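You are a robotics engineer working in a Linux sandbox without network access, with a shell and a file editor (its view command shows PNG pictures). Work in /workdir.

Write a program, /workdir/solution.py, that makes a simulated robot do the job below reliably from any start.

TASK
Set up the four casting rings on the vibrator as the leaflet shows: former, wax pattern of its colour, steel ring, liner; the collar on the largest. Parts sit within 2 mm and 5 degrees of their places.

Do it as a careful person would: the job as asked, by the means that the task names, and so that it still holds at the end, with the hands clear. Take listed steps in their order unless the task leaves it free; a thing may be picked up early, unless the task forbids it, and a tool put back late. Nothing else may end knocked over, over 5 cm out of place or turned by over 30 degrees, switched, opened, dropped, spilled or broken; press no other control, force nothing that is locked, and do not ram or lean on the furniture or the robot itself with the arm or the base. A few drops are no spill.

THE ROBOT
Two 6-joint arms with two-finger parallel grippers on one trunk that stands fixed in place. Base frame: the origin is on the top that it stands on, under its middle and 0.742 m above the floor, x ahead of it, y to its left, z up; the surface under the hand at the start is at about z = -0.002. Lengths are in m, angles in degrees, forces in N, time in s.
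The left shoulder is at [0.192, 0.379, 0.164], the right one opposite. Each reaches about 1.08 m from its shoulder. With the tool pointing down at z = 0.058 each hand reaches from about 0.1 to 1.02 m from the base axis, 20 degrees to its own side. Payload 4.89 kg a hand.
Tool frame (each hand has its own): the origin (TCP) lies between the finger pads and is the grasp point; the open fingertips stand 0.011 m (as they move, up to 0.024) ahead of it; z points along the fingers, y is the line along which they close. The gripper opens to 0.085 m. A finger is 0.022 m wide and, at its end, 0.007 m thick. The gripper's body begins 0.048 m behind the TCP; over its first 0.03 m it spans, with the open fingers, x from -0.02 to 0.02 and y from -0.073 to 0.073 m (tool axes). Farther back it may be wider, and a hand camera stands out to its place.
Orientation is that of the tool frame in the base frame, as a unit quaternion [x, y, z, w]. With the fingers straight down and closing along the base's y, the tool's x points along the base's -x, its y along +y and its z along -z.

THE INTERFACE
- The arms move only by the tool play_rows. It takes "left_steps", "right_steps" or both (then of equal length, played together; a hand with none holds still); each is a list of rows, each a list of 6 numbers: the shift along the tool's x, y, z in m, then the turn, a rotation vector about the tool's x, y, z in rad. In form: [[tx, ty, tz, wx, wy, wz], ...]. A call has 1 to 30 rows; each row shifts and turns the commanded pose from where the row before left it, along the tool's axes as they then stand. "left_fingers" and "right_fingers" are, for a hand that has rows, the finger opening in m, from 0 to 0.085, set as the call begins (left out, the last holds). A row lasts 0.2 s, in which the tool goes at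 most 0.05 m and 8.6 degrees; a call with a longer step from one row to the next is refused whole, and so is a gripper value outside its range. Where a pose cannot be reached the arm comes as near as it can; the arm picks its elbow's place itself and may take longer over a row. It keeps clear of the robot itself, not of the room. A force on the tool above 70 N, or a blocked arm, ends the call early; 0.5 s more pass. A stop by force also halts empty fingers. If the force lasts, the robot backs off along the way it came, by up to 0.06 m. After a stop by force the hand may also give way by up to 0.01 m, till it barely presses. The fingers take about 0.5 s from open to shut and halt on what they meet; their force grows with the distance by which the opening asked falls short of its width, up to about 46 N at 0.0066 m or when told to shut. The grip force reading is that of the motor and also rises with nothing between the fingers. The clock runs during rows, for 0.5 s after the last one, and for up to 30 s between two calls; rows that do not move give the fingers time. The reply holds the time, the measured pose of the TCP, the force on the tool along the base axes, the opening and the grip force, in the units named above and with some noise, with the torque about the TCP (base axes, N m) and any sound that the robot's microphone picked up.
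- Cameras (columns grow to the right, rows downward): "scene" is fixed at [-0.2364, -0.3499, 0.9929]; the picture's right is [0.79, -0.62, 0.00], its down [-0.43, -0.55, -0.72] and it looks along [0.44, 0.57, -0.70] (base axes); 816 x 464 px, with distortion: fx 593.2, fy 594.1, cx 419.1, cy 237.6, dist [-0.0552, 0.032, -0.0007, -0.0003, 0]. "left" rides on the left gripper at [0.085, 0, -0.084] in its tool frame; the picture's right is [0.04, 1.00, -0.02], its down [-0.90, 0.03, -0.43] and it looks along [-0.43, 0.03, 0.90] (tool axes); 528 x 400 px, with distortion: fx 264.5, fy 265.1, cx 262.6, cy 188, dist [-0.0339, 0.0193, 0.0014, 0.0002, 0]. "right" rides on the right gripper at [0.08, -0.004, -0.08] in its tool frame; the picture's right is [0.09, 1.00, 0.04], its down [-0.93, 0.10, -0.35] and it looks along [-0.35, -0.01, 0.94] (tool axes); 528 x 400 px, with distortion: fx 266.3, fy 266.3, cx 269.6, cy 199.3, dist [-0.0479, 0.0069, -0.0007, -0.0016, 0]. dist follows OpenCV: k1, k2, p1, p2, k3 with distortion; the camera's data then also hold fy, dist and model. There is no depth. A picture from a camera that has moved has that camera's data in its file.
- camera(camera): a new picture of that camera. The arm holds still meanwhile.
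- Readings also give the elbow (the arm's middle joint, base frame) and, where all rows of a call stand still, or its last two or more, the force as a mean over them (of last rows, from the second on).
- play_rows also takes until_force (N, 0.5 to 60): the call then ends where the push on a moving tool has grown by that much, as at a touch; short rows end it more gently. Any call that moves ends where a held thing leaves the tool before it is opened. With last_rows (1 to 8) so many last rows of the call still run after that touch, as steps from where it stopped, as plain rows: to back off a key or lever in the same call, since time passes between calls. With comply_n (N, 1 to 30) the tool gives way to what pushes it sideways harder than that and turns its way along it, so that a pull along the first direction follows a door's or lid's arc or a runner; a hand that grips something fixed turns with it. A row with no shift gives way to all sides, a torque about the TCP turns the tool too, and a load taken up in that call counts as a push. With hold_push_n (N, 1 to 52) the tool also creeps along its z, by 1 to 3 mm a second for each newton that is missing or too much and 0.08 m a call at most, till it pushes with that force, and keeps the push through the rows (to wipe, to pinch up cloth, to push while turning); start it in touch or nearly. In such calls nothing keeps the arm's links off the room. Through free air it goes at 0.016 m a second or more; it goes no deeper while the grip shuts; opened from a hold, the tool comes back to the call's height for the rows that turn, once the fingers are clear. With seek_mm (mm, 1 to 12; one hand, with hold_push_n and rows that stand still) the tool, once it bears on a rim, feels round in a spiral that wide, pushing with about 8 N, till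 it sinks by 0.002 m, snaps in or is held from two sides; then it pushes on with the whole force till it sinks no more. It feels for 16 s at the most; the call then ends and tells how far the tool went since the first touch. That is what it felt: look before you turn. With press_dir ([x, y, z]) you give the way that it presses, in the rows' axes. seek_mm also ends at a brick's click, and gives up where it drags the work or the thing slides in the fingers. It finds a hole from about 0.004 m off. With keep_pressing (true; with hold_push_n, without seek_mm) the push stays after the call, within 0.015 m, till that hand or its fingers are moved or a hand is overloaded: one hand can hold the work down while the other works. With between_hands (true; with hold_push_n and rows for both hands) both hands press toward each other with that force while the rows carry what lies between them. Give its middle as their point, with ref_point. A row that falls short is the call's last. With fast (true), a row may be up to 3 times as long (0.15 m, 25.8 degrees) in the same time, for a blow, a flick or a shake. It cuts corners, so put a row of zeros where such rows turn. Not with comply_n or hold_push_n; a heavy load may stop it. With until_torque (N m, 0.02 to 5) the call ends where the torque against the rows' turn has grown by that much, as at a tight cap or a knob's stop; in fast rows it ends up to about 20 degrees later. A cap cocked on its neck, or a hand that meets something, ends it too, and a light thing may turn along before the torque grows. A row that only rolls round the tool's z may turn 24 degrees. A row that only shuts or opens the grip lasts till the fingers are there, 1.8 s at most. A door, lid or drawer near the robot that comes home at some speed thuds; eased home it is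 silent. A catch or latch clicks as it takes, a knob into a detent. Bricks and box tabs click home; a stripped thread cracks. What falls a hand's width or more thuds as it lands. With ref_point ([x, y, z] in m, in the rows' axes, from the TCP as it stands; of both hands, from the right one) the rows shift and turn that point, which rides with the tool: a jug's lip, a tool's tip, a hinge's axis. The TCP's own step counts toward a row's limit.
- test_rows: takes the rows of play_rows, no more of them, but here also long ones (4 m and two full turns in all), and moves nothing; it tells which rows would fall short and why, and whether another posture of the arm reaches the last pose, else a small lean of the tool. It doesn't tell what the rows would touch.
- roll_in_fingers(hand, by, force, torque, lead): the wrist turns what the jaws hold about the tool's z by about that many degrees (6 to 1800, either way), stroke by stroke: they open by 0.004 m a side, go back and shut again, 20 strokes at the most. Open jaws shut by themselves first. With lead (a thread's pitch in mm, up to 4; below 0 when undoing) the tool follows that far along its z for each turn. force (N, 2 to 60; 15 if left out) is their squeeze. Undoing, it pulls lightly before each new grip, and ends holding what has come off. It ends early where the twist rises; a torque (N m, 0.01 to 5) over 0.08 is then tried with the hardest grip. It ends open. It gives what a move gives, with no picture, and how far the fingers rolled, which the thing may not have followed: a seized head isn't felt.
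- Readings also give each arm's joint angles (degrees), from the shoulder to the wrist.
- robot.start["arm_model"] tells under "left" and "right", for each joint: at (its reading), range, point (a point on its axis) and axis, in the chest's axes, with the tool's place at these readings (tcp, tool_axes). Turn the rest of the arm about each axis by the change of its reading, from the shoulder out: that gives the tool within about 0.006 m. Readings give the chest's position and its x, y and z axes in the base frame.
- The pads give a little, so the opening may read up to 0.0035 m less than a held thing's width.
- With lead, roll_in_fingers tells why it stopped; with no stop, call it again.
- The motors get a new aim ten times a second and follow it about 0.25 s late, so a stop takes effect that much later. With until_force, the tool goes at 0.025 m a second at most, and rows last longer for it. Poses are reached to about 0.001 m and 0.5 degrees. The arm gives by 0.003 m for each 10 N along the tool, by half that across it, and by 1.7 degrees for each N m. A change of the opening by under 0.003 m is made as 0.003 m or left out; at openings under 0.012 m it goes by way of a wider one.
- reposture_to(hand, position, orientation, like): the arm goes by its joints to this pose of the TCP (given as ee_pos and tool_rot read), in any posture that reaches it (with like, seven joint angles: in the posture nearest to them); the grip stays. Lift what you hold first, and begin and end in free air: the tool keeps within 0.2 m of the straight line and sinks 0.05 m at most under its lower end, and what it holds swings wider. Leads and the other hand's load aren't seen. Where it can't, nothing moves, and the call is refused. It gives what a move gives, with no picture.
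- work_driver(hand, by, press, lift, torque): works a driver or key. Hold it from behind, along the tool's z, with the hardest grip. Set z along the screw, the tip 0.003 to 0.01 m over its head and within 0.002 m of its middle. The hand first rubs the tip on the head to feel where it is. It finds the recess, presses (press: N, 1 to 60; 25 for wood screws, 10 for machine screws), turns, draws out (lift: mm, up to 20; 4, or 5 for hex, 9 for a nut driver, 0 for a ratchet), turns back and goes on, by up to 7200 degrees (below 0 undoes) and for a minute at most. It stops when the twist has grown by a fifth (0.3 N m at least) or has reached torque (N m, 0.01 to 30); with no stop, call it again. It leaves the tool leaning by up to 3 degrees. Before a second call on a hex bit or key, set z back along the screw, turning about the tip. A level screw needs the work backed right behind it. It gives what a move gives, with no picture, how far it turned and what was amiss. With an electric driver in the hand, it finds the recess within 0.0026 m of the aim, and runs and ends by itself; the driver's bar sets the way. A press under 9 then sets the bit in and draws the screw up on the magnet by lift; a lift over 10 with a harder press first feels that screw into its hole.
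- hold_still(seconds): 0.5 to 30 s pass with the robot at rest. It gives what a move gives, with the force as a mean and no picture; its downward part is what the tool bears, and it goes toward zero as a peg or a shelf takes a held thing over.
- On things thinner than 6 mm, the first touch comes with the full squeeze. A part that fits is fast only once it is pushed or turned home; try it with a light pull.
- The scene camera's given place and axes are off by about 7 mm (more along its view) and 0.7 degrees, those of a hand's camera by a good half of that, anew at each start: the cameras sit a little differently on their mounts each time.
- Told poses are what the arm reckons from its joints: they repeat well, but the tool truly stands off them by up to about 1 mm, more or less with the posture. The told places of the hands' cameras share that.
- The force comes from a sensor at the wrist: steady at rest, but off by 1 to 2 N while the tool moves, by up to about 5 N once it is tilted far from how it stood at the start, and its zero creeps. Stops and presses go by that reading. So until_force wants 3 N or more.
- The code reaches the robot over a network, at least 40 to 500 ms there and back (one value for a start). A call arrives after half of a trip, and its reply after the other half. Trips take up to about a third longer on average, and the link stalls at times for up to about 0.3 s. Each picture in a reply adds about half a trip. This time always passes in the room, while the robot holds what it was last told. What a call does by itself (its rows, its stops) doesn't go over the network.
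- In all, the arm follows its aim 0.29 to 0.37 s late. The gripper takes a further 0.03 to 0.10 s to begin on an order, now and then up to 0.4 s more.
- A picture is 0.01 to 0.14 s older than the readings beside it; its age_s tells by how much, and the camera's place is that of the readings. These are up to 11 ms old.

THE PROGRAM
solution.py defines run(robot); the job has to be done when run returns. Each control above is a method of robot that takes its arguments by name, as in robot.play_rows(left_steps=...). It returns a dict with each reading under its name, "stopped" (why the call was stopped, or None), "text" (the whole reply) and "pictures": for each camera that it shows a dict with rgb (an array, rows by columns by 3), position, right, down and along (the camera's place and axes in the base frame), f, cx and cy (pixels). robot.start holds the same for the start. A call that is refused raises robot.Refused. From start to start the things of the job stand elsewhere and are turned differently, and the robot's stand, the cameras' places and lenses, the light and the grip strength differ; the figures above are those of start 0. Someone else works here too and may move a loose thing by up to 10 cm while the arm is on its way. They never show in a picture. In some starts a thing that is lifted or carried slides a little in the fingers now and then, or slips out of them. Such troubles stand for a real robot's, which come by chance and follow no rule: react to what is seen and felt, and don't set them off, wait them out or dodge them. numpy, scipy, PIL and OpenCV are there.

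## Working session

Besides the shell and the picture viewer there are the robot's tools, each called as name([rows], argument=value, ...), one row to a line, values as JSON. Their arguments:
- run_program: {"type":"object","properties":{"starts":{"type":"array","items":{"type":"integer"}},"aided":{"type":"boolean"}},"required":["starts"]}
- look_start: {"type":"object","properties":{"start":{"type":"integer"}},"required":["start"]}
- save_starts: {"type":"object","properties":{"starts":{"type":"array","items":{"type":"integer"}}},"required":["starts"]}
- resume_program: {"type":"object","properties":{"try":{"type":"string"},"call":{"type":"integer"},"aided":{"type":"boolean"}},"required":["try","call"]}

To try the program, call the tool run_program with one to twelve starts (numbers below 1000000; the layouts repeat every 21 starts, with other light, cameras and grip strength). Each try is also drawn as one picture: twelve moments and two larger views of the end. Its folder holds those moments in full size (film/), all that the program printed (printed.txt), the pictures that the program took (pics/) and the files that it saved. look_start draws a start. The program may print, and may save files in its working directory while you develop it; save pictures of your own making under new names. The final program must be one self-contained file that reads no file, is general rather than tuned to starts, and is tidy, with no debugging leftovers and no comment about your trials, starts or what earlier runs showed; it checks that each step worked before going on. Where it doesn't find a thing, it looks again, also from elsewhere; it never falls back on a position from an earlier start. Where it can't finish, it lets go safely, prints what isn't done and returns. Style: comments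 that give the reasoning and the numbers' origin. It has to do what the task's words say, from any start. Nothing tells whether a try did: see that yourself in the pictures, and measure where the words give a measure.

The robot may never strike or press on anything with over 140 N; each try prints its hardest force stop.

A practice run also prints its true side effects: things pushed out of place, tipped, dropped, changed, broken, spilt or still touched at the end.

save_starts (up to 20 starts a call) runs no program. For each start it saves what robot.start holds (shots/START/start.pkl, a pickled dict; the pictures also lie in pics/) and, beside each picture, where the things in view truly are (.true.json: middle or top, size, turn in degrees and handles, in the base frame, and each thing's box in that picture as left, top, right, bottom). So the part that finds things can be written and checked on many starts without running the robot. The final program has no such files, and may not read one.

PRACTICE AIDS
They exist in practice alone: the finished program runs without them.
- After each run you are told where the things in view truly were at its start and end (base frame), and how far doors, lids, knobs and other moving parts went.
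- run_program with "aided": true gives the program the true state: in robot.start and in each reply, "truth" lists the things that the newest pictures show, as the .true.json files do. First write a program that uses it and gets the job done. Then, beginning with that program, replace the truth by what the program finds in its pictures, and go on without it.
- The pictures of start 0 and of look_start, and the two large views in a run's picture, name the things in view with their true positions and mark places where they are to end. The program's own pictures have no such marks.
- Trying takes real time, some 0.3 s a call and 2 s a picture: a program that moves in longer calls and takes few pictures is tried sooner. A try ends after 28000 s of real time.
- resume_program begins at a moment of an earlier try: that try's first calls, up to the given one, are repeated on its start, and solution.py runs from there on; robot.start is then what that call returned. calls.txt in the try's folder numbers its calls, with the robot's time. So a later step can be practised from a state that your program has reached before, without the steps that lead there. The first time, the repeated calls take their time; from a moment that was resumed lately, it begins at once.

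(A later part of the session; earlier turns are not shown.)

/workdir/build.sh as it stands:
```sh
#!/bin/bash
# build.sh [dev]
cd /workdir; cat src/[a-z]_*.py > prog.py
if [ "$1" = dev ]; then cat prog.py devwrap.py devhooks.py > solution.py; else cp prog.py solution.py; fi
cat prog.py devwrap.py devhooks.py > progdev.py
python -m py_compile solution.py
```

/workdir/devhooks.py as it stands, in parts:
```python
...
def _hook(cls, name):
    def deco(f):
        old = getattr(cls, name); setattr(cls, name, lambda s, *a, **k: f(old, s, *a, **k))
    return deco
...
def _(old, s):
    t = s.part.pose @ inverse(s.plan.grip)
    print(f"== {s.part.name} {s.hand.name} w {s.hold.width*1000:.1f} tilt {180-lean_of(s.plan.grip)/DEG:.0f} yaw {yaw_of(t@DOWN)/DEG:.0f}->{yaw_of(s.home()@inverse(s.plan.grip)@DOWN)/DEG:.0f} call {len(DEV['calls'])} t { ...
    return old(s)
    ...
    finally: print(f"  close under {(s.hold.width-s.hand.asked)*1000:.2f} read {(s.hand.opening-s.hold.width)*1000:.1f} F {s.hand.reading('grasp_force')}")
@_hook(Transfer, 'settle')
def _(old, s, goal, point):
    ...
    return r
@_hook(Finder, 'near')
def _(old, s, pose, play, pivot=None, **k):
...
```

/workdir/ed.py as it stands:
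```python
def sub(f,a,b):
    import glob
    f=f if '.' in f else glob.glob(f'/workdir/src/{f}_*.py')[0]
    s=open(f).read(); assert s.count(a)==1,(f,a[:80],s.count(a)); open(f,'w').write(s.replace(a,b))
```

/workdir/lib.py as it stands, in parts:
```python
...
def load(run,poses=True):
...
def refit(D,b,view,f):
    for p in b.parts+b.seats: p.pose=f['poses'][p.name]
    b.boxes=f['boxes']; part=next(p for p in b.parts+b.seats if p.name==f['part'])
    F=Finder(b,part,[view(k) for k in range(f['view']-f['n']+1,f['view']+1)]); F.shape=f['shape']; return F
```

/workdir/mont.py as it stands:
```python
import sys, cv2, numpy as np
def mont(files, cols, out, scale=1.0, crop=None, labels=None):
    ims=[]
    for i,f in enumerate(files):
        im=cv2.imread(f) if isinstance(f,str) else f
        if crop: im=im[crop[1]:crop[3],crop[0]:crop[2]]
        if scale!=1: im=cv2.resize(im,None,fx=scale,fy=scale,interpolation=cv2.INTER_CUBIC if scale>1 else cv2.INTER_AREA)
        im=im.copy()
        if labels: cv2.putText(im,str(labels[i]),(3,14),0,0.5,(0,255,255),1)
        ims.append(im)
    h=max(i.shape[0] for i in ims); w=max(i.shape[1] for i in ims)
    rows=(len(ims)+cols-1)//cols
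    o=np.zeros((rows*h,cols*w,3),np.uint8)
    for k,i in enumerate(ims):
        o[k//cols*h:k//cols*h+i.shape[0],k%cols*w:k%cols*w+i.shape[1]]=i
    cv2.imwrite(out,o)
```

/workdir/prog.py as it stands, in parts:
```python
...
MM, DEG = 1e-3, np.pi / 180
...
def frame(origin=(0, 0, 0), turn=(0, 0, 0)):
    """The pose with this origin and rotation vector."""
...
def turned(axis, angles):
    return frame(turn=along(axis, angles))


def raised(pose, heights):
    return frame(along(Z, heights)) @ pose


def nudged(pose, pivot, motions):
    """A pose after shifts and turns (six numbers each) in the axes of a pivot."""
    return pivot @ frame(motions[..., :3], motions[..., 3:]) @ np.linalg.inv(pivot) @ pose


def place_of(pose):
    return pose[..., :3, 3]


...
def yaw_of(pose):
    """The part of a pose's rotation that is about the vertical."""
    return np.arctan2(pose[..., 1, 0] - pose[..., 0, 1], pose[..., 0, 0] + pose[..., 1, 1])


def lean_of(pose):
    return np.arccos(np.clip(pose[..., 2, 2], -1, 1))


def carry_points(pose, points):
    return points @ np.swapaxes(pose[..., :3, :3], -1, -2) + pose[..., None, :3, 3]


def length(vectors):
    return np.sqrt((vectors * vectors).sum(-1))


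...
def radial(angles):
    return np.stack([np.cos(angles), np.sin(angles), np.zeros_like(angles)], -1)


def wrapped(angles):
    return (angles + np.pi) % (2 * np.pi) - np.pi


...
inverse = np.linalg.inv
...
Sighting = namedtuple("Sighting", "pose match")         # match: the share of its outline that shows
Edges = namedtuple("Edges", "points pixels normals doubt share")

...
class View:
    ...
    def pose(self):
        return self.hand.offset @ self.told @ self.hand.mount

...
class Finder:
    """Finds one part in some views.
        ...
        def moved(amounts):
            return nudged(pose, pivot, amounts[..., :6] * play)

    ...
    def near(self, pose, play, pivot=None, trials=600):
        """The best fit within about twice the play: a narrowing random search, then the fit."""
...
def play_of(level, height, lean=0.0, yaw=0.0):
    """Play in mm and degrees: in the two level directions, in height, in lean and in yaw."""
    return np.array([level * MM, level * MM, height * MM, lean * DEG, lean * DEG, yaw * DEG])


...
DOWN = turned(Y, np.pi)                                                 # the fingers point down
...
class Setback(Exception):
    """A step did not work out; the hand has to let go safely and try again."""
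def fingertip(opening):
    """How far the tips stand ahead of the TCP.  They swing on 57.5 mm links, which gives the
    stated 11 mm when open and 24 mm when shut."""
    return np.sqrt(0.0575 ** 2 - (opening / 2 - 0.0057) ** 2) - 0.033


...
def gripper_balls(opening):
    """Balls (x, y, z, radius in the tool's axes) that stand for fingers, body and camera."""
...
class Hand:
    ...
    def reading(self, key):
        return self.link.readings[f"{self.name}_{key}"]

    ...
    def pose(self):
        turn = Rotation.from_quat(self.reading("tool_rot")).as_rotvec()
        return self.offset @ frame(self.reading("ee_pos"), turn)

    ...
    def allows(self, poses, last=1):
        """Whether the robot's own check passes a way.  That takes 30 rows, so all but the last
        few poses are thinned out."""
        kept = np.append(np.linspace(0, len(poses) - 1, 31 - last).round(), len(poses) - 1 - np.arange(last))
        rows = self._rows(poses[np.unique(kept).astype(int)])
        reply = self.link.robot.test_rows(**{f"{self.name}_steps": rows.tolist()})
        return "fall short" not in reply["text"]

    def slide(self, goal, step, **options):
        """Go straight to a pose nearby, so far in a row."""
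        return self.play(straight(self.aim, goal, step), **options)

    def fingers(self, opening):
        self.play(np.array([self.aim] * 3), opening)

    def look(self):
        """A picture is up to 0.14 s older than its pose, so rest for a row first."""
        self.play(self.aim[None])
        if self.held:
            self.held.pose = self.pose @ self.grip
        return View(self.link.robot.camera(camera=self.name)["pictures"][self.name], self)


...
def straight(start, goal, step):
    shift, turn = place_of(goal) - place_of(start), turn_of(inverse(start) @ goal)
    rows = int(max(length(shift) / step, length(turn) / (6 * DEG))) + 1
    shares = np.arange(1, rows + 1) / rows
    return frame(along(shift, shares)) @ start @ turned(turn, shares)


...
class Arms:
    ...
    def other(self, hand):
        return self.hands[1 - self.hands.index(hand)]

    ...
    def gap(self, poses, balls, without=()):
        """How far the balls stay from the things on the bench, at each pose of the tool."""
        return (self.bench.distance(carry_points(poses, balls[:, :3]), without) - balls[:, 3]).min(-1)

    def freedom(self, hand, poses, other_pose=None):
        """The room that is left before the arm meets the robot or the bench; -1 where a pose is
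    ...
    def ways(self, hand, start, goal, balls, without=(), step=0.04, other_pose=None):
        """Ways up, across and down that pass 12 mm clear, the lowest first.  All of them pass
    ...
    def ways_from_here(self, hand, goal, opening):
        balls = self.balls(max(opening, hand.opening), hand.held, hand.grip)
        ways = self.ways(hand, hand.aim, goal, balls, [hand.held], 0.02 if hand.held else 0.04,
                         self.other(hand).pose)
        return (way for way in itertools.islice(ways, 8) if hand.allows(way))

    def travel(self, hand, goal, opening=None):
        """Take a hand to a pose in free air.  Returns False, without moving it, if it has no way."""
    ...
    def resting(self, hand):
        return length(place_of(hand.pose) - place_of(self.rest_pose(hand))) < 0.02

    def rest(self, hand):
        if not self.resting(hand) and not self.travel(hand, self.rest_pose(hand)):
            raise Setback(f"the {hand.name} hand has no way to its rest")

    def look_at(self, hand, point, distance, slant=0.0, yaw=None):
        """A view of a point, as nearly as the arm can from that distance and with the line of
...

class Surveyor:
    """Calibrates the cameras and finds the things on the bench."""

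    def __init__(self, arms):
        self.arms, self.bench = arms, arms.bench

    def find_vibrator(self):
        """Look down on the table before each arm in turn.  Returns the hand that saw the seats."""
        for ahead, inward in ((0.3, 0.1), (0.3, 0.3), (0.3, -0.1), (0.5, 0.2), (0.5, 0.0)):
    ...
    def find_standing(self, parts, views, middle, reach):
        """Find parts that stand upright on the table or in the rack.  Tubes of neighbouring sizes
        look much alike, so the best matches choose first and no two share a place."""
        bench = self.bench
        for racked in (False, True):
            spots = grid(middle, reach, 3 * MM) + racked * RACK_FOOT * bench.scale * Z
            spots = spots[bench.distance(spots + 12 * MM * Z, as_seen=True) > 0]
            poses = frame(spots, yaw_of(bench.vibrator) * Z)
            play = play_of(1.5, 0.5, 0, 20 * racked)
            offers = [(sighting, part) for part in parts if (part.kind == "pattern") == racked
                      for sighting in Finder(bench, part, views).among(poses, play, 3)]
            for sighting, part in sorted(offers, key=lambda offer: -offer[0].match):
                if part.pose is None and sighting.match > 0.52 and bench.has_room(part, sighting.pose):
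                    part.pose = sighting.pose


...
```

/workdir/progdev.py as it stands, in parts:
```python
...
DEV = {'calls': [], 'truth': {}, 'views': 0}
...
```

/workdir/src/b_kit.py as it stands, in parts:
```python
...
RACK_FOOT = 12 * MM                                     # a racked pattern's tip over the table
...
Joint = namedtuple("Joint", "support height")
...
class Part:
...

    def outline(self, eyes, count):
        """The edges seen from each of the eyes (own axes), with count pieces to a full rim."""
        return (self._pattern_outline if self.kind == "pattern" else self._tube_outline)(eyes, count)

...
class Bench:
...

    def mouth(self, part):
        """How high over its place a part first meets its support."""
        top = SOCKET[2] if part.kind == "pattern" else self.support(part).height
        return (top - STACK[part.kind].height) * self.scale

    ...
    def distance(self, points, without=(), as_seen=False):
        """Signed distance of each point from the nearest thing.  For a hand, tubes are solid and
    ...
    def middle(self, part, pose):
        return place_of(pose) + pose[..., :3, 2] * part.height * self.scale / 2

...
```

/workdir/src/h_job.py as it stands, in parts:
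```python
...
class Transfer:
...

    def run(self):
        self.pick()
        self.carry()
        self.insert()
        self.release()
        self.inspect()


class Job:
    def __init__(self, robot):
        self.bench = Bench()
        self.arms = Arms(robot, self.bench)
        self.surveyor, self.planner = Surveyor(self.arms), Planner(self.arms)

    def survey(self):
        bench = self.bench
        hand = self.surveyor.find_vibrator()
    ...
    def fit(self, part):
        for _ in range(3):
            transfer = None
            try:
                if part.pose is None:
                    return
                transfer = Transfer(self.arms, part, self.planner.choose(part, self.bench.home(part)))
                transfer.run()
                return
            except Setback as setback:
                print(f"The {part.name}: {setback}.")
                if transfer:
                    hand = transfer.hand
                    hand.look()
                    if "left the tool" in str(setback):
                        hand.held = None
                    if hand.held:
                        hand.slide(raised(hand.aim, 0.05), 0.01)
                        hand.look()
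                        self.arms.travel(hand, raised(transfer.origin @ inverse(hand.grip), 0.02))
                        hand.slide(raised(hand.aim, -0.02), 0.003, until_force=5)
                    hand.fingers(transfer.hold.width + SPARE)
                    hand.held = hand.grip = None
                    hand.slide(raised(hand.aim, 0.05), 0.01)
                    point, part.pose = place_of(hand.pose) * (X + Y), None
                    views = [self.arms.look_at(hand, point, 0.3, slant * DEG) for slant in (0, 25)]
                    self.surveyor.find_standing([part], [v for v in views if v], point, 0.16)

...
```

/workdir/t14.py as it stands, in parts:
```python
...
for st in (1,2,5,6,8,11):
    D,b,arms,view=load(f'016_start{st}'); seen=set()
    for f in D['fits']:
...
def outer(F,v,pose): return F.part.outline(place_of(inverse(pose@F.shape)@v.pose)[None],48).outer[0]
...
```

View /workdir/tmp/m.png

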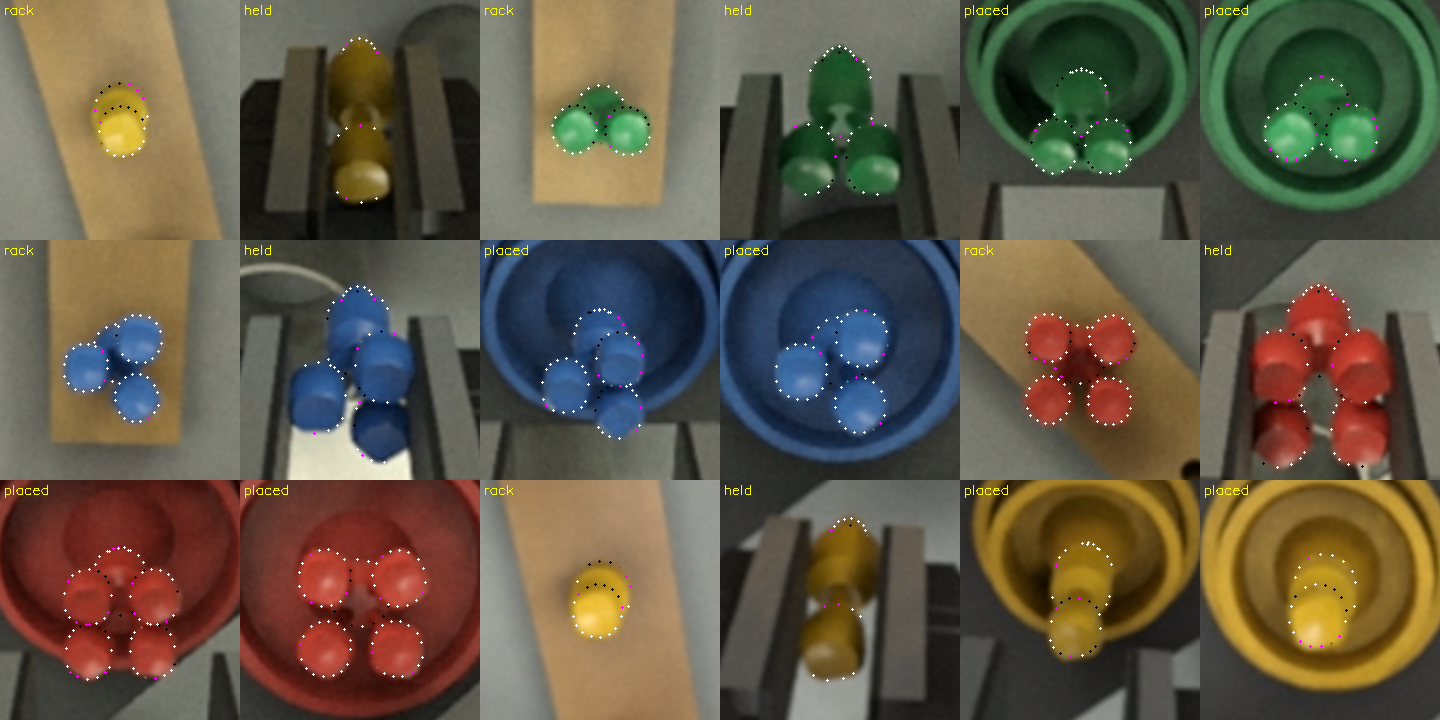

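```bash
cd /workdir && export OMP_NUM_THREADS=1
python - <<'E'
from ed import sub
sub('b','''PEG = np.array([[1.7, 0], [2.5, 3], [2.5, 8.5]]) * MM
HUB = np.array([[5.5, 8.5], [5.5, 16.5], [3, 19]]) * MM
HEAD = np.array([[2, 22.8], [3.5, 24.3], [4.4, 27], [4.5, 29], [4.1, 30.7], [3.2, 31.7]]) * MM
HEAD_SPREAD = np.array([8.5, 6.5, 4.9, 0]) * MM''','''PEG = np.array([[1.2, 0], [2.6, 1.2], [3, 2.8], [3, 8]]) * MM
HUB = np.array([[5.5, 7.7], [5.5, 16.4]]) * MM
HEAD = np.array([[2, 23.4], [4.05, 24.9], [4.4, 27.3], [4.2, 30.9], [3.3, 32]]) * MM
HEAD_SPREAD = np.array([8.7, 6.75, 5.1, 0]) * MM''')
sub('b','Joint("former", 10.5 * MM)','Joint("former", 11 * MM)')
sub('c','''Sighting = namedtuple("Sighting", "pose match")         # match: the share of its outline that shows''',
'''# seen: the share of a part's outline that is in sight; match: the share of that which fits.
Sighting = namedtuple("Sighting", "pose match seen")''')
sub('c',"return Sighting(moved(amounts), 0.0)","return Sighting(moved(amounts), 0.0, 0.0)")
sub('c',"float(hits @ share / max(share.sum(), 0.4)))","float(hits @ share / max(share.sum(), 0.3)), share.sum())")
sub('c','''        slack = 1.2 if''','''        slack = 1.0 if''')
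sub('d',"""        reached = (bend > 20 * DEG) & (bend < 161 * DEG) & (np.abs(roll) < 168 * DEG) & (swing < 1.1)
""","""        reached = (bend > 20 * DEG) & (bend < 161 * DEG) & (np.abs(roll) < 168 * DEG) & (swing < 1.1)
        reached &= np.abs((tool * inward).sum(-1)) < 0.9                # beyond, the wrist locks up
""")
sub('d','''class Setback(Exception):
    """A step did not work out; the hand has to let go safely and try again."""
''','''class Setback(Exception):
    """A step did not work out; the hand has to let go safely and try again."""


class Stopped(Setback):
    """A move ended early."""
''')
sub('e',"            raise Setback(stopped)","            raise Stopped(stopped)")
E
cat > src/g_plan.py <<'E'

# ---------------------------------------------------------------------------- choosing a grip

# A hold: the yaws of the tool round the part that it allows, the point between the pads at each
# (in axes turned by that yaw), the width between the pads, how far the fingertips reach past
# that point, and a cost that ranks it.
Hold = namedtuple("Hold", "spins points width past cost")
Plan = namedtuple("Plan", "hand width pinch grip yaw")  # pinch: that point in the tool's axes;
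                                                        # yaw: of the part, once it is in its place
SPARE = 8 * MM                                          # the jaws open this much wider than a part


def holds_of(part, scale):
    spins = np.arange(24) * 15 * DEG
    if part.kind == "collar":
        # Too limp to be squeezed across, so it is taken by its wall; with the wall's curve over
        # a 22 mm pad, that is 7 mm thick.
        return [Hold(spins, np.array([0, side * 25.8, 16]) * MM * scale, 7 * MM, 6 * MM * scale, 0)
                for side in (-1, 1)]
    if part.kind != "pattern":
        # Only the top 10 mm of a former stand out of its seat, and a liner has to be let go as
        # high over its place as it is gripped deep; so these two are gripped short.
        depth = {"former": 4.4 * scale, "liner": 5, "ring": 9}[part.kind] * MM
        return [Hold(spins, (part.height * scale - depth) * Z, 2 * part.radius * scale, depth, 0)]
    # A pattern is steadiest where a pad lies along the hub or on two heads at once.
    by_heads = {0: [(spins[3::6], 0), (spins[::6], 2)], 1: [(spins[::4], 0), (spins[2::4], 4)],
                2: [(spins[::12], 2)], 3: []}
    by_hub = {0: [], 1: [], 2: [spins[6::12]], 3: [spins]}
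    holds = [Hold(some, 14 * MM * scale * Z, 2 * HUB[0, 0] * scale, 3.3 * MM, 0) for some in by_hub[part.size]]
    for some, cost in by_heads[part.size]:
        heads = carry_points(turned(Z, -some), part.heads() + 28 * MM * Z) * scale
        across = heads[..., 1:2]
        sides = [np.abs(across - end) < 0.1 * MM for end in (across.min(1)[:, None], across.max(1)[:, None])]
        points = np.mean([(heads * side).sum(1) / side.sum(1) for side in sides], 0)
        # The jaws first feel a head when they are 8.5 mm apart over it.
        holds.append(Hold(some, points, np.ptp(across[0]) + 8.5 * MM * scale, 11 * MM, cost))
    return holds


class Planner:
    """Ranks the ways to take a part from where it is to its place."""

    # Leaning about the closing line keeps the pads flat on the part, and moves the wrist by up to
    # 0.15 m: out to the far side of the bench, or away from an arm's foot.  A part that lies on
    # its side needs a far greater lean to its axis, to be stood up.
    TILTS = np.array([0, -8, 8, -16, 16, -24, 24, -34, 34]) * DEG
    LYING_TILTS = np.array([sign * tilt for tilt in range(15, 90, 10) for sign in (-1, 1)]) * DEG

    def __init__(self, arms):
        self.arms, self.bench = arms, arms.bench

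    def _cost(self, hand, poses, balls, without):
        """How cramped it is to come straight down to each pose; infinite where that cannot be."""
        column = raised(poses, np.array([0, 0.012, 0.025, 0.045])[:, None, None])
        gaps = (self.bench.distance(carry_points(column, balls[:, :3]), without) - balls[:, 3]).min(0)
        room = self.arms.freedom(hand, raised(poses, np.array([0, 0.05, 0.1])[:, None, None])).min(0)
        cost = np.exp(-np.maximum(gaps, 0) / (3 * MM)).sum(-1) + 5 * np.exp(-np.maximum(room, -0.01) / 0.018)
        return np.where((gaps.min(-1) > 0.8 * MM) & (room > -8 * MM), cost, np.inf)

    def _offers(self, part, home, hand, hold, pinch, tilts):
        """The cheapest plans with one hand and hold, each with its cost."""
        tools = turned(Z, hold.spins) @ frame(hold.points) @ DOWN @ turned(Y, tilts[:, None]) @ frame(-pinch)
        balls = gripper_balls(hold.width + SPARE)
        picking = self._cost(hand, part.pose @ tools, balls, [part])
        # A liner is let go with the fingers over its ring, and the collar's finger is over the bore.
        passed = [part, self.bench.support(part)] if part.kind in ("liner", "collar") else [part]
        placing = self._cost(hand, home @ tools, balls, passed)
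        turns = wrapped(hold.spins - hold.spins[:, None])
        turning = 0.4 * np.abs(wrapped(turns + yaw_of(home) - yaw_of(part.pose)))
        if part.kind == "pattern":
            # The pads must leave the peg free.  The heads are to stand as in the leaflet; where
            # that is out of reach, the pattern is stood in its former anyhow and turned afterwards.
            placing[carry_points(tools, balls[:, :3])[..., 2].min(-1) < HUB[0, 1] * self.bench.scale + MM] = np.inf
            turning = 6.0 * (np.abs(turns) > DEG) + 20 * (np.abs(part.twist(turns)) > DEG)
            points = np.broadcast_to(hold.points, (len(turns), 3))
            turning[length(points - points[:, None]) > 0.1 * MM] = np.inf
        costs = picking[:, :, None] + placing[:, None] + turning + np.abs(tilts)[:, None, None] / (8 * DEG)
        for tilt, pick, place in zip(*np.unravel_index(np.argsort(costs, None)[:60], costs.shape)):
            yield costs[tilt, pick, place], Plan(hand, hold.width, pinch, inverse(tools[tilt, pick]),
                                                 yaw_of(home) + turns[pick, place])

    def plans(self, part, home):
        lying, offers = lean_of(part.pose) > 25 * DEG, []
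        for hand, hold in itertools.product(self.arms.hands, holds_of(part, self.bench.scale)):
            # Where on the pad the part is pinched: aside of its middle, behind its tip, and a cost.
            pinches = [(0, hold.past, 0)]
            if lying:
                pinches += [(aside * MM, past * MM, 8 - past + abs(aside) / 3)
                            for aside in (-7.5, -4, 4, 7.5) for past in (2.2, 3, 5)]
            for aside, past, extra in pinches if hand.calibrated else ():
                pinch = np.array([aside, 0, fingertip(hold.width) - past])
                offers += [(cost + extra + hold.cost + 0.7 * self.arms.resting(hand), plan) for cost, plan in
                           self._offers(part, home, hand, hold, pinch, self.LYING_TILTS if lying else self.TILTS)]
        return [plan for cost, plan in sorted(offers, key=lambda offer: offer[0]) if np.isfinite(cost)]

    def choose(self, part, home):
        """The best plan that has a free way which the robot's own check passes as well."""
        for plan in self.plans(part, home)[:80]:
            hand, pick = plan.hand, part.pose @ inverse(plan.grip)
            place = frame(place_of(home), plan.yaw * Z) @ inverse(plan.grip)
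            carry = next(self.arms.ways(hand, raised(pick, 0.015), raised(place, self.bench.overhead(part)),
                                        self.arms.balls(plan.width, part, plan.grip), [part]), None)
            if carry is None:
                continue
            self.arms.rest(self.arms.other(hand))
            if abs(hand.asked - plan.width - SPARE) > MM:               # the check goes by the opening
                hand.fingers(plan.width + SPARE)
            reach = next(self.arms.ways_from_here(hand, raised(pick, 0.03), 0), None)
            if reach is None:
                continue
            # The check overlooks misses under 3 mm, so it also gets poses that far to each side.
            reach = np.concatenate([reach, frame(3.5 * MM * radial(np.arange(5) * 0.4 * np.pi)) @ pick])
            if hand.allows(reach, 6) and hand.allows(np.concatenate([reach, carry, place[None]])):
                return plan
        raise Setback("neither hand can get at it")
E
python - <<'E'
from ed import sub
sub('b','''    def outline(self, eyes, count):''','''    def twist(self, yaws):
        """What is left of turns about the axis, once those that change nothing are taken off."""
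        count = len(self.heads())
        return wrapped(yaws * count) / count if self.kind == "pattern" and count > 1 else 0 * yaws

    def outline(self, eyes, count):''')
sub('b','''    def mouth(self, part):''','''    def is_home(self, part, pose):
        """Whether a part is within the task's 2 mm and 5 degrees, less the error of measuring."""
        miss = inverse(self.home(part)) @ pose
        return (length(place_of(miss)[:2]) < 1.7 * MM and abs(place_of(miss)[2]) < 2.5 * MM
                and lean_of(miss) < 4 * DEG and abs(part.twist(yaw_of(miss))) < 4.5 * DEG)

    def mouth(self, part):''')
s=open('src/h_job.py').read(); a=s.index('class Job:')
open('src/i_job.py','w').write('\n\n'+s[a:])
E
git mv 2>/dev/null; rm src/h_job.py; cat > src/h_transfer.py <<'E'


# ------------------------------------------------------------------------------- the assembly

# How far under a part's width the jaws are asked at first, with each further try and at the
# most, in mm, and the grip force in N that is enough.  Rubber gives about 1 N a millimetre.
# Wax would be crushed by the 20 N that the jaws give from 1 mm under, so they creep up on it.
SQUEEZE = {"former": (6, 3, 9, 2.5), "pattern": (0.2, 0.13, 0.86, 1.8), "ring": (2.5, 1, 3.5, 10),
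           "liner": (2, 1, 3, 8), "collar": (1.2, 0.3, 2.7, 5)}
TOUCH = 4                                               # N; the force reading errs by up to 2


class Transfer:
    """One attempt to take one part to its place."""

    def __init__(self, arms, part, plan):
        self.arms, self.bench, self.part = arms, arms.bench, part
        self.plan, self.hand = plan, plan.hand
        self.origin = part.pose

    def go(self, goal):
        if not self.arms.travel(self.hand, goal):
            raise Setback("there is no free way")

    def ease(self, goal, step=0.005):
        """A move on which nothing should be met."""
        stopped = self.hand.slide(goal, step, until_force=2 * TOUCH)
        if stopped:
            raise Stopped(stopped)

    def settle(self, goal):
        """Go to a pose and correct a miss, down to the 0.6 mm by which the joints stick."""
        self.ease(goal)
        for _ in range(3):
            miss = place_of(self.hand.pose) - place_of(goal)
            if length(miss[:2]) > 0.6 * MM:
                self.ease(frame(-0.5 * miss) @ self.hand.aim)

    def peek(self, above, point):
        """Look at a point under a pose.  If there is room, the hand stands back for it, so that
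        it shows clear of the fingers and of whatever is held."""
        hand, camera = self.hand, above @ self.hand.camera
        sight, offset = camera[:3, :3] @ (Z - 0.22 * Y), point - place_of(camera)
        back = (offset - sight * offset[2] / min(sight[2], -0.2)) * (X + Y)
        back *= min(1, 0.06 / length(back))
        balls = self.arms.balls(hand.opening, hand.held, hand.grip)
        for share, higher in ((1, 0), (1, 0.03), (0.5, 0.03), (0, 0.06), (0, 0.03), (0, 0)):
            goal = frame(share * back + higher * Z) @ above
            if share and (self.arms.gap(goal, balls, [hand.held]) < 10 * MM or self.arms.freedom(hand, goal) < 0):
                continue
            if self.arms.travel(hand, goal):
                return hand.look()
        raise Setback("there is no free way")

    def confirm(self, views):
        """Measure the part once more where it was seen; someone may have moved it since."""
        part = self.part
        # The height and lean of a part that stands are known better than pictures tell them.
        standing = lean_of(part.pose) < 1e-6
        play = play_of(2, 0, 0, part.twist(3 * DEG) / DEG) if standing else play_of(1.5, 0.5, 1.5, 3)
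        sighting = Finder(self.bench, part, views).near(part.pose, play)
        if sighting.seen > 0.25 and sighting.match < FAIR_MATCH:
            raise Setback("it is not where it was seen")
        return sighting

    def pick(self):
        part, hand, grip = self.part, self.hand, self.plan.grip
        view = self.peek(raised(part.pose @ inverse(grip), 0.05), self.bench.middle(part, part.pose))
        part.pose = self.origin = self.confirm([view]).pose
        goal = part.pose @ inverse(grip)
        # A last look, with the fingertips just over the part.
        top = carry_points(goal, self.arms.balls(0, part, grip)[len(gripper_balls(0)):, :3])[:, 2].max()
        self.go(raised(goal, top + 8 * MM - self.tips(goal)))
        if length(place_of(self.confirm([hand.look()]).pose) - place_of(part.pose)) > 2.5 * MM:
            raise Setback("it has been moved")
        self.settle(goal)
        self.close()
        # The jaws centre the part between them; along the pads it stays where it was.
        hand.held, hand.grip = part, inverse(hand.pose) @ part.pose
        hand.grip[1, 3] = grip[1, 3]

    def tips(self, tool):
        """The height of the lowest corner of the fingers."""
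        return carry_points(tool, gripper_balls(self.hand.opening)[:, :3])[:, 2].min()

    def close(self):
        hand, width = self.hand, self.plan.width
        first, more, most, enough = SQUEEZE[self.part.kind]
        for squeeze in np.arange(first, most + 1e-6, more) * MM:
            # The jaws make no step under 3 mm, and from that near they also arrive gently.
            if squeeze < 3.3 * MM:
                hand.fingers(width - squeeze + 3.3 * MM)
            hand.fingers(width - squeeze)
            if self.part.kind == "former":
                hand.fingers(None)                      # rubber takes a second to come to rest
            if hand.reading("grasp_force") >= enough:
                break
        if hand.reading("grasp_force") < enough / 4 or hand.opening > width + 1.5 * MM:
            raise Setback("the jaws did not close on it")

    def check_grip(self, view):
        """Measure the part in the fingers.  One picture tells distance poorly, so the simplest
        story that fits is believed: it stayed put, it sank and swung, or it slid any way."""
        part, hand = self.part, self.hand
        squash = np.eye(4)
        if part.kind == "former":                       # it grows in height by half its squeeze
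            squeeze = np.clip(1 - hand.opening / self.plan.width, 0, 0.25)
            squash[:3, :3] += squeeze * (np.outer(Z, Z) / 2 - np.outer(hand.grip[1, :3], hand.grip[1, :3]))
        finder = Finder(self.bench, part, [view], squash)
        pivot = hand.pose @ frame(self.plan.pinch, np.arctan2(hand.pose[2, 0], hand.pose[2, 2]) * Y)
        best = None
        for play, trials in (([0.1, 0.4, 0.1, 0.7, 0.3, 0.7], 100), ([0.1, 0.4, 4, 1, 5, 1], 1000),
                             ([4, 0.4, 4, 1.5, 7, 2], 3000)):
            sighting = finder.near(part.pose, np.repeat([MM, DEG], 3) * play, pivot, trials=trials)
            if best is None or sighting.match > best.match + 0.15:
                best = sighting
            if best.match > 0.8:
                break
        if best.match < FAIR_MATCH and hand.reading("grasp_force") < 1:
            hand.held = hand.grip = None
            raise Setback("it slipped out of the fingers")
        if best.match >= FAIR_MATCH:
            part.pose, hand.grip = best.pose, inverse(hand.pose) @ best.pose

    def home(self):
        return frame(place_of(self.bench.home(self.part)), self.plan.yaw * Z)

    def over(self, height):
        """The tool's pose that holds the part so high over its place."""
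        return raised(self.home() @ inverse(self.hand.grip), height)

    def height(self):
        return place_of(self.hand.pose @ self.hand.grip)[2] - place_of(self.home())[2]

    def carry(self):
        """Bring the part near its place, and measure both from there: so close by, the errors of
        the arm and of the camera are the same for the two."""
        support, overhead = self.bench.support(self.part), self.bench.overhead(self.part)
        self.ease(raised(self.hand.aim, 0.015), 0.003)
        view = self.peek(self.over(overhead), self.bench.middle(support, support.pose))
        self.check_grip(view)
        sighting = Finder(self.bench, support, [view]).near(support.pose, play_of(1.5, 0))
        if sighting.match >= FAIR_MATCH:
            support.pose = sighting.pose
        elif sighting.seen > 0.25:
            raise Setback(f"the {support.name} is not where it was seen")
        self.go(self.over(overhead))

    def lower(self, end):
        """Go straight down till the part is that high over its place, or rests on something."""
        # A brush with the wall on the way in stops the arm too, so go on while it still sinks.
        for _ in range(5):
            before = self.height()
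            stopped = self.hand.slide(raised(self.hand.aim, end - 0.7 * MM - before), 0.002, until_force=TOUCH)
            if stopped and "force" not in stopped:
                raise Stopped(stopped)
            if not stopped or not end + 0.5 * MM < self.height() < min(before, self.bench.mouth(self.part)) - MM:
                break

    def insert(self, attempt):
        """Returns whether the part went in.  Later attempts are made a little to each side."""
        mouth = self.bench.mouth(self.part)
        aside = 0.6 * MM * np.sqrt(max(attempt - 1, 0)) * radial(np.array(attempt * 2.4))
        self.settle(frame(aside) @ self.over(mouth + 2.5 * MM))
        self.lower(0)
        if self.height() < mouth / 2:
            # A lightly held part that met the rim may have given way in the fingers instead.
            self.check_grip(self.hand.look())
        return self.height() < mouth / 2

    def insert_liner(self, attempt):
        """A liner has 0.3 mm of play, less than the arm can aim.  So it is dipped in aslant, its
        low edge is leant against the ring's far wall, which lines the two up, and it is righted."""
        hand, mouth, radius = self.hand, self.bench.mouth(self.part), self.part.radius * self.bench.scale
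        ahead = radial(np.arange(8) * np.pi / 4 + attempt)
        slant = np.arcsin(3.8 * MM / radius)            # the low edge is 3.8 mm under the middle

        def dipped(share, push, depth):
            edge = place_of(self.home()) + radius * ahead + mouth * Z
            return (frame(edge + (push * ahead - depth * Z) * MM, share * slant * np.cross(Z, ahead))
                    @ frame(-edge) @ self.over(mouth))

        stages = np.array([dipped(*stage) for stage in (
            (1, -2.5, -6), (1, -2.5, 2.3), (1, 0.5, 2.3), (0.5, 1, 2.3), (0, 1.4, 2.6), (0, 1, 5), (0, 0, 9))])
        balls = self.arms.balls(hand.opening)
        room = np.minimum(self.arms.freedom(hand, stages[2]), self.arms.gap(stages[2], balls, [self.part]))
        stages = stages[:, np.argmax(np.minimum(room, 0.02))]
        self.settle(stages[0])
        way = np.concatenate([np.concatenate([straight(start, goal, 1.2 * MM), [goal] * 2])
                              for start, goal in zip(stages, stages[1:])])
        hand.play(way, until_force=2 * TOUCH)
        if self.height() > mouth - 3 * MM:
            return False
        # It is let go once the fingertips are just over the ring, and slides down the rest.
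        end = place_of(self.home())[2] + mouth + 2 * MM - self.tips(self.over(0))
        self.settle(self.over(mouth - 10 * MM))
        self.lower(end)
        return self.height() < end + 6 * MM

    def release(self):
        hand = self.hand
        if hand.held:
            self.part.pose = hand.pose @ hand.grip
        hand.held = hand.grip = None
        # A finger inside the collar needs more room, since the wall curves round it.
        hand.fingers(self.plan.width + SPARE + 6 * MM * (self.part.kind == "collar"))
        hand.slide(raised(hand.aim, 0.035), 0.005)

    def inspect(self):
        """Two views give the part's height and lean as well as its place."""
        views = [self.hand.look(), self.peek(raised(self.hand.aim, 0.005), place_of(self.home()))]
        if not seen_home(self.bench, self.part, views):
            raise Setback("it does not sit right")

    def run(self):
        self.pick()
        for attempt in range(10):
            try:
                self.carry()
                if (self.insert_liner if self.part.kind == "liner" else self.insert)(attempt):
                    break
            except Stopped:
                self.check_grip(self.hand.look())
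        else:
            raise Setback("it does not go in")
        self.release()
        self.inspect()

    def back_out(self):
        """After a setback: put down what is held where it came from, and get clear."""
        hand = self.hand
        if hand.held:
            goal = self.origin @ inverse(hand.grip)
            hand.slide(raised(hand.aim, 0.015), 0.003)
            self.arms.travel(hand, raised(goal, 0.02))
            hand.slide(raised(hand.aim, place_of(goal)[2] - place_of(hand.aim)[2]), 0.003, until_force=TOUCH)
        self.release()
E
python - <<'E'
from ed import sub
sub('c','''Edges = namedtuple(''','''FAIR_MATCH = 0.45                                       # a part that is there reaches 0.6 to 1
Edges = namedtuple(''')
sub('f','''class Surveyor:''','''def seen_home(bench, part, views):
    """Look whether a part sits in its place, and note the answer."""
    home = bench.home(part)
    sighting = Finder(bench, part, views).near(home, play_of(1, 1.5, 2, part.twist(4 * DEG) / DEG))
    part.placed = sighting.match > 0.55 and bench.is_home(part, sighting.pose)
    if part.placed:
        part.pose = frame((bench.middle(part, sighting.pose) - place_of(home)) * (X + Y)) @ home
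    return part.placed


class Surveyor:''')
sub('f',"play = play_of(1.5, 0.5, 0, 20 * racked)","play = play_of(1.5, 0, 0, 20 * racked)")
sub('f',"                    part.pose = sighting.pose\n","""                    twist = part.twist(yaw_of(sighting.pose) - yaw_of(bench.vibrator))
                    part.pose = frame(place_of(sighting.pose), (yaw_of(bench.vibrator) + twist) * Z)
""")
s=open('src/i_job.py').read(); a=s.index("                if transfer:\n"); b=s.index("    def run(self):")
s=s[:a]+'''                if transfer:
                    hand = transfer.hand
                    transfer.back_out()
                    point, part.pose = place_of(part.pose) * (X + Y) + self.bench.table * Z, None
                    views = [v for v in [self.arms.look_at(hand, point, 0.3, slant * DEG) for slant in (0, 25)] if v]
                    if seen_home(self.bench, part, views):
                        return
                    self.surveyor.find_standing([part], views, point, 0.16)

'''+s[b:]
open('src/i_job.py','w').write(s)
s=open('devhooks.py').read()
s=s.replace('s.hold.width','s.plan.width'); a=s.index("@_hook(Transfer, 'settle')"); b=s.index("@_hook(Finder, 'near')")
s=s[:a]+'''for _n in ('insert', 'insert_liner'):
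  @_hook(Transfer, _n)
  def _(old, s, attempt):
    n = len(DEV['calls']); r = old(s, attempt)
    print(f"  insert {r} #{attempt} height {s.height()*1000:.1f} mouth {s.bench.mouth(s.part)*1000:.1f} stops", [(o['stopped'][11:17], o[s.hand.name+'_ee_pos'][2]) for c, k, o in DEV['calls'][n:] if o.get('stopped')])
    return r
'''+s[b:]
open('devhooks.py','w').write(s)
E
bash build.sh dev; cat > t15.py <<'E'
# in-hand check offline: false alarms and synthetic slides
from lib import *
import collections
rng=np.random.default_rng(0); R=collections.defaultdict(list)
for st in (1,2,5,6,8,11):
    D,b,arms,view=load(f'016_start{st}'); seen=set()
    for f in D['fits']:
        if f['pivot'] is None and f['n']==1 and f['part'] not in seen: dz=f['got'][2,3]-b.table-RACK_FOOT*b.scale*('pattern' in f['part'])
        if f['pivot'] is None and f['n']==2:
            F=refit(D,b,view,f); s=F.near(b.home(F.part),play_of(1,1.5,2,F.part.twist(4*DEG)/DEG)); m=inverse(b.home(F.part))@s.pose
            R[F.part.kind,'inspect: m xy z lean yaw'].append([s.match*10,length(m[:2,3])/MM,m[2,3]/MM,lean_of(m)/DEG,abs(F.part.twist(yaw_of(m)))/DEG])
        if f['pivot'] is None or f['part'] in seen: continue
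        seen.add(f['part']); F=refit(D,b,view,f); v=F.views[0]; h=v.hand; p=F.part; true=raised(f['pose'],-dz)
        w=2*p.radius*b.scale; pinch=place_of(inverse(v.tool)@f['pivot'])
        for mode,mot in (('none',[0]*6),('sink',[0,0,rng.uniform(-5,-2),0,rng.uniform(-6,6),0]),('side',[rng.choice([-3,3]),0,0,0,0,0])):
            p.pose=nudged(true,f['pivot'],np.array(mot)*np.repeat([MM,DEG],3)); h.held=p; h.grip=inverse(h.pose)@p.pose
            T=Transfer(arms,p,Plan(h,w,pinch,h.grip,0))
            try: T.check_grip(v)
            except Setback: print('lost',st,p.name,mode); continue
            m=inverse(true)@p.pose; R[p.kind,mode].append([length(m[:2,3])/MM,m[2,3]/MM,lean_of(m)/DEG])
for k,v in sorted(R.items()): print(k,len(v),*[np.percentile(v,q,axis=0).round(1) for q in (0,50,90,100)])
E
python t15.py | sed 's/  */ /g; s/\[ /[/g; s/ \]/]/g'
```

```text
('collar', 'inspect: m xy z lean yaw') 5 [9.5 0.3 0. 0.2 0.] [9.6 0.5 0.3 0.4 0.] [9.7 0.6 0.5 0.4 0.] [9.7 0.6 0.6 0.4 0.]
('collar', 'none') 5 [0.1 -0.5 0.2] [0.7 -0.1 0.3] [1.2 0.1 0.7] [1.3 0.1 0.9]
('collar', 'side') 5 [0.7 -0.5 0.3] [1.2 -0. 0.4] [1.7 1.3 0.4] [1.9 1.6 0.4]
('collar', 'sink') 5 [0.1 -1. 0.3] [0.7 -0.3 0.4] [0.9 0.5 0.6] [0.9 0.5 0.7]
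('former', 'inspect: m xy z lean yaw') 17 [8.9 0.1 -1. 0.1 0.] [9.2 0.6 -0.1 0.4 0.] [9.4 0.9 0.1 1. 0.] [9.7 1. 0.7 1.2 0.]
('former', 'none') 23 [0. -5.6 0.] [0.3 -0.2 0.4] [2. 0.7 1.7] [3.2 0.8 15.2]
('former', 'side') 23 [0. -3.3 0.] [1.7 0.6 0.7] [3.3 2.1 2.1] [3.4 2.6 6.2]
('former', 'sink') 23 [0. -5.6 0.1] [0.4 -0.3 0.8] [2.1 0.7 2.4] [2.2 4.6 7.]
('liner', 'inspect: m xy z lean yaw') 17 [5. 0.1 -0.4 0.2 0.] [8.5 0.7 0.4 0.6 0.] [9.5 1.1 0.9 1.3 0.] [9.8 1.4 1.1 1.4 0.]
('liner', 'none') 17 [0.1 -0.3 0.1] [0.3 0. 0.3] [0.5 0.2 0.5] [0.6 0.9 0.6]
('liner', 'side') 17 [0.4 -2.5 0.1] [0.7 0.6 0.4] [1.5 2. 1.9] [4.5 2.6 2.1]
('liner', 'sink') 17 [0.1 -0.7 0.1] [0.3 0. 0.3] [0.6 0.5 0.5] [0.6 1.2 0.7]
('pattern', 'inspect: m xy z lean yaw') 16 [5.5 0.1 -1.1 0. 0.] [6.8 0.6 0.1 0.7 0.3] [7.9 1.1 0.9 1.9 1.1] [8.1 1.2 1.1 2.1 1.5]
('pattern', 'none') 16 [0.1 -1.1 0.] [0.3 0. 0.2] [0.6 0.1 0.4] [2.1 0.1 8.]
('pattern', 'side') 16 [0.5 -3.2 0.3] [1.9 3. 2.2] [2.3 4.4 8.6] [2.4 4.7 9.2]
('pattern', 'sink') 16 [0. -0.7 0.2] [0.4 0.3 0.4] [0.7 1.2 1.5] [1.1 2.2 7.8]
('ring', 'inspect: m xy z lean yaw') 17 [7.8 0.1 -0.4 0.1 0.] [9.1 0.5 0.3 0.3 0.] [9.3 1. 0.8 0.8 0.] [9.6 1.2 1.2 1. 0.]
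('ring', 'none') 17 [0.1 -0.3 0.] [0.2 -0. 0.2] [0.4 0.3 0.4] [0.4 0.8 0.5]
('ring', 'side') 17 [0.3 -2.8 0.] [0.6 0.4 0.3] [3. 2.5 2.3] [4.9 3.4 3.]
('ring', 'sink') 17 [0.1 -0.7 0.1] [0.3 -0. 0.2] [0.6 0.8 0.4] [0.8 1.2 0.7]
```

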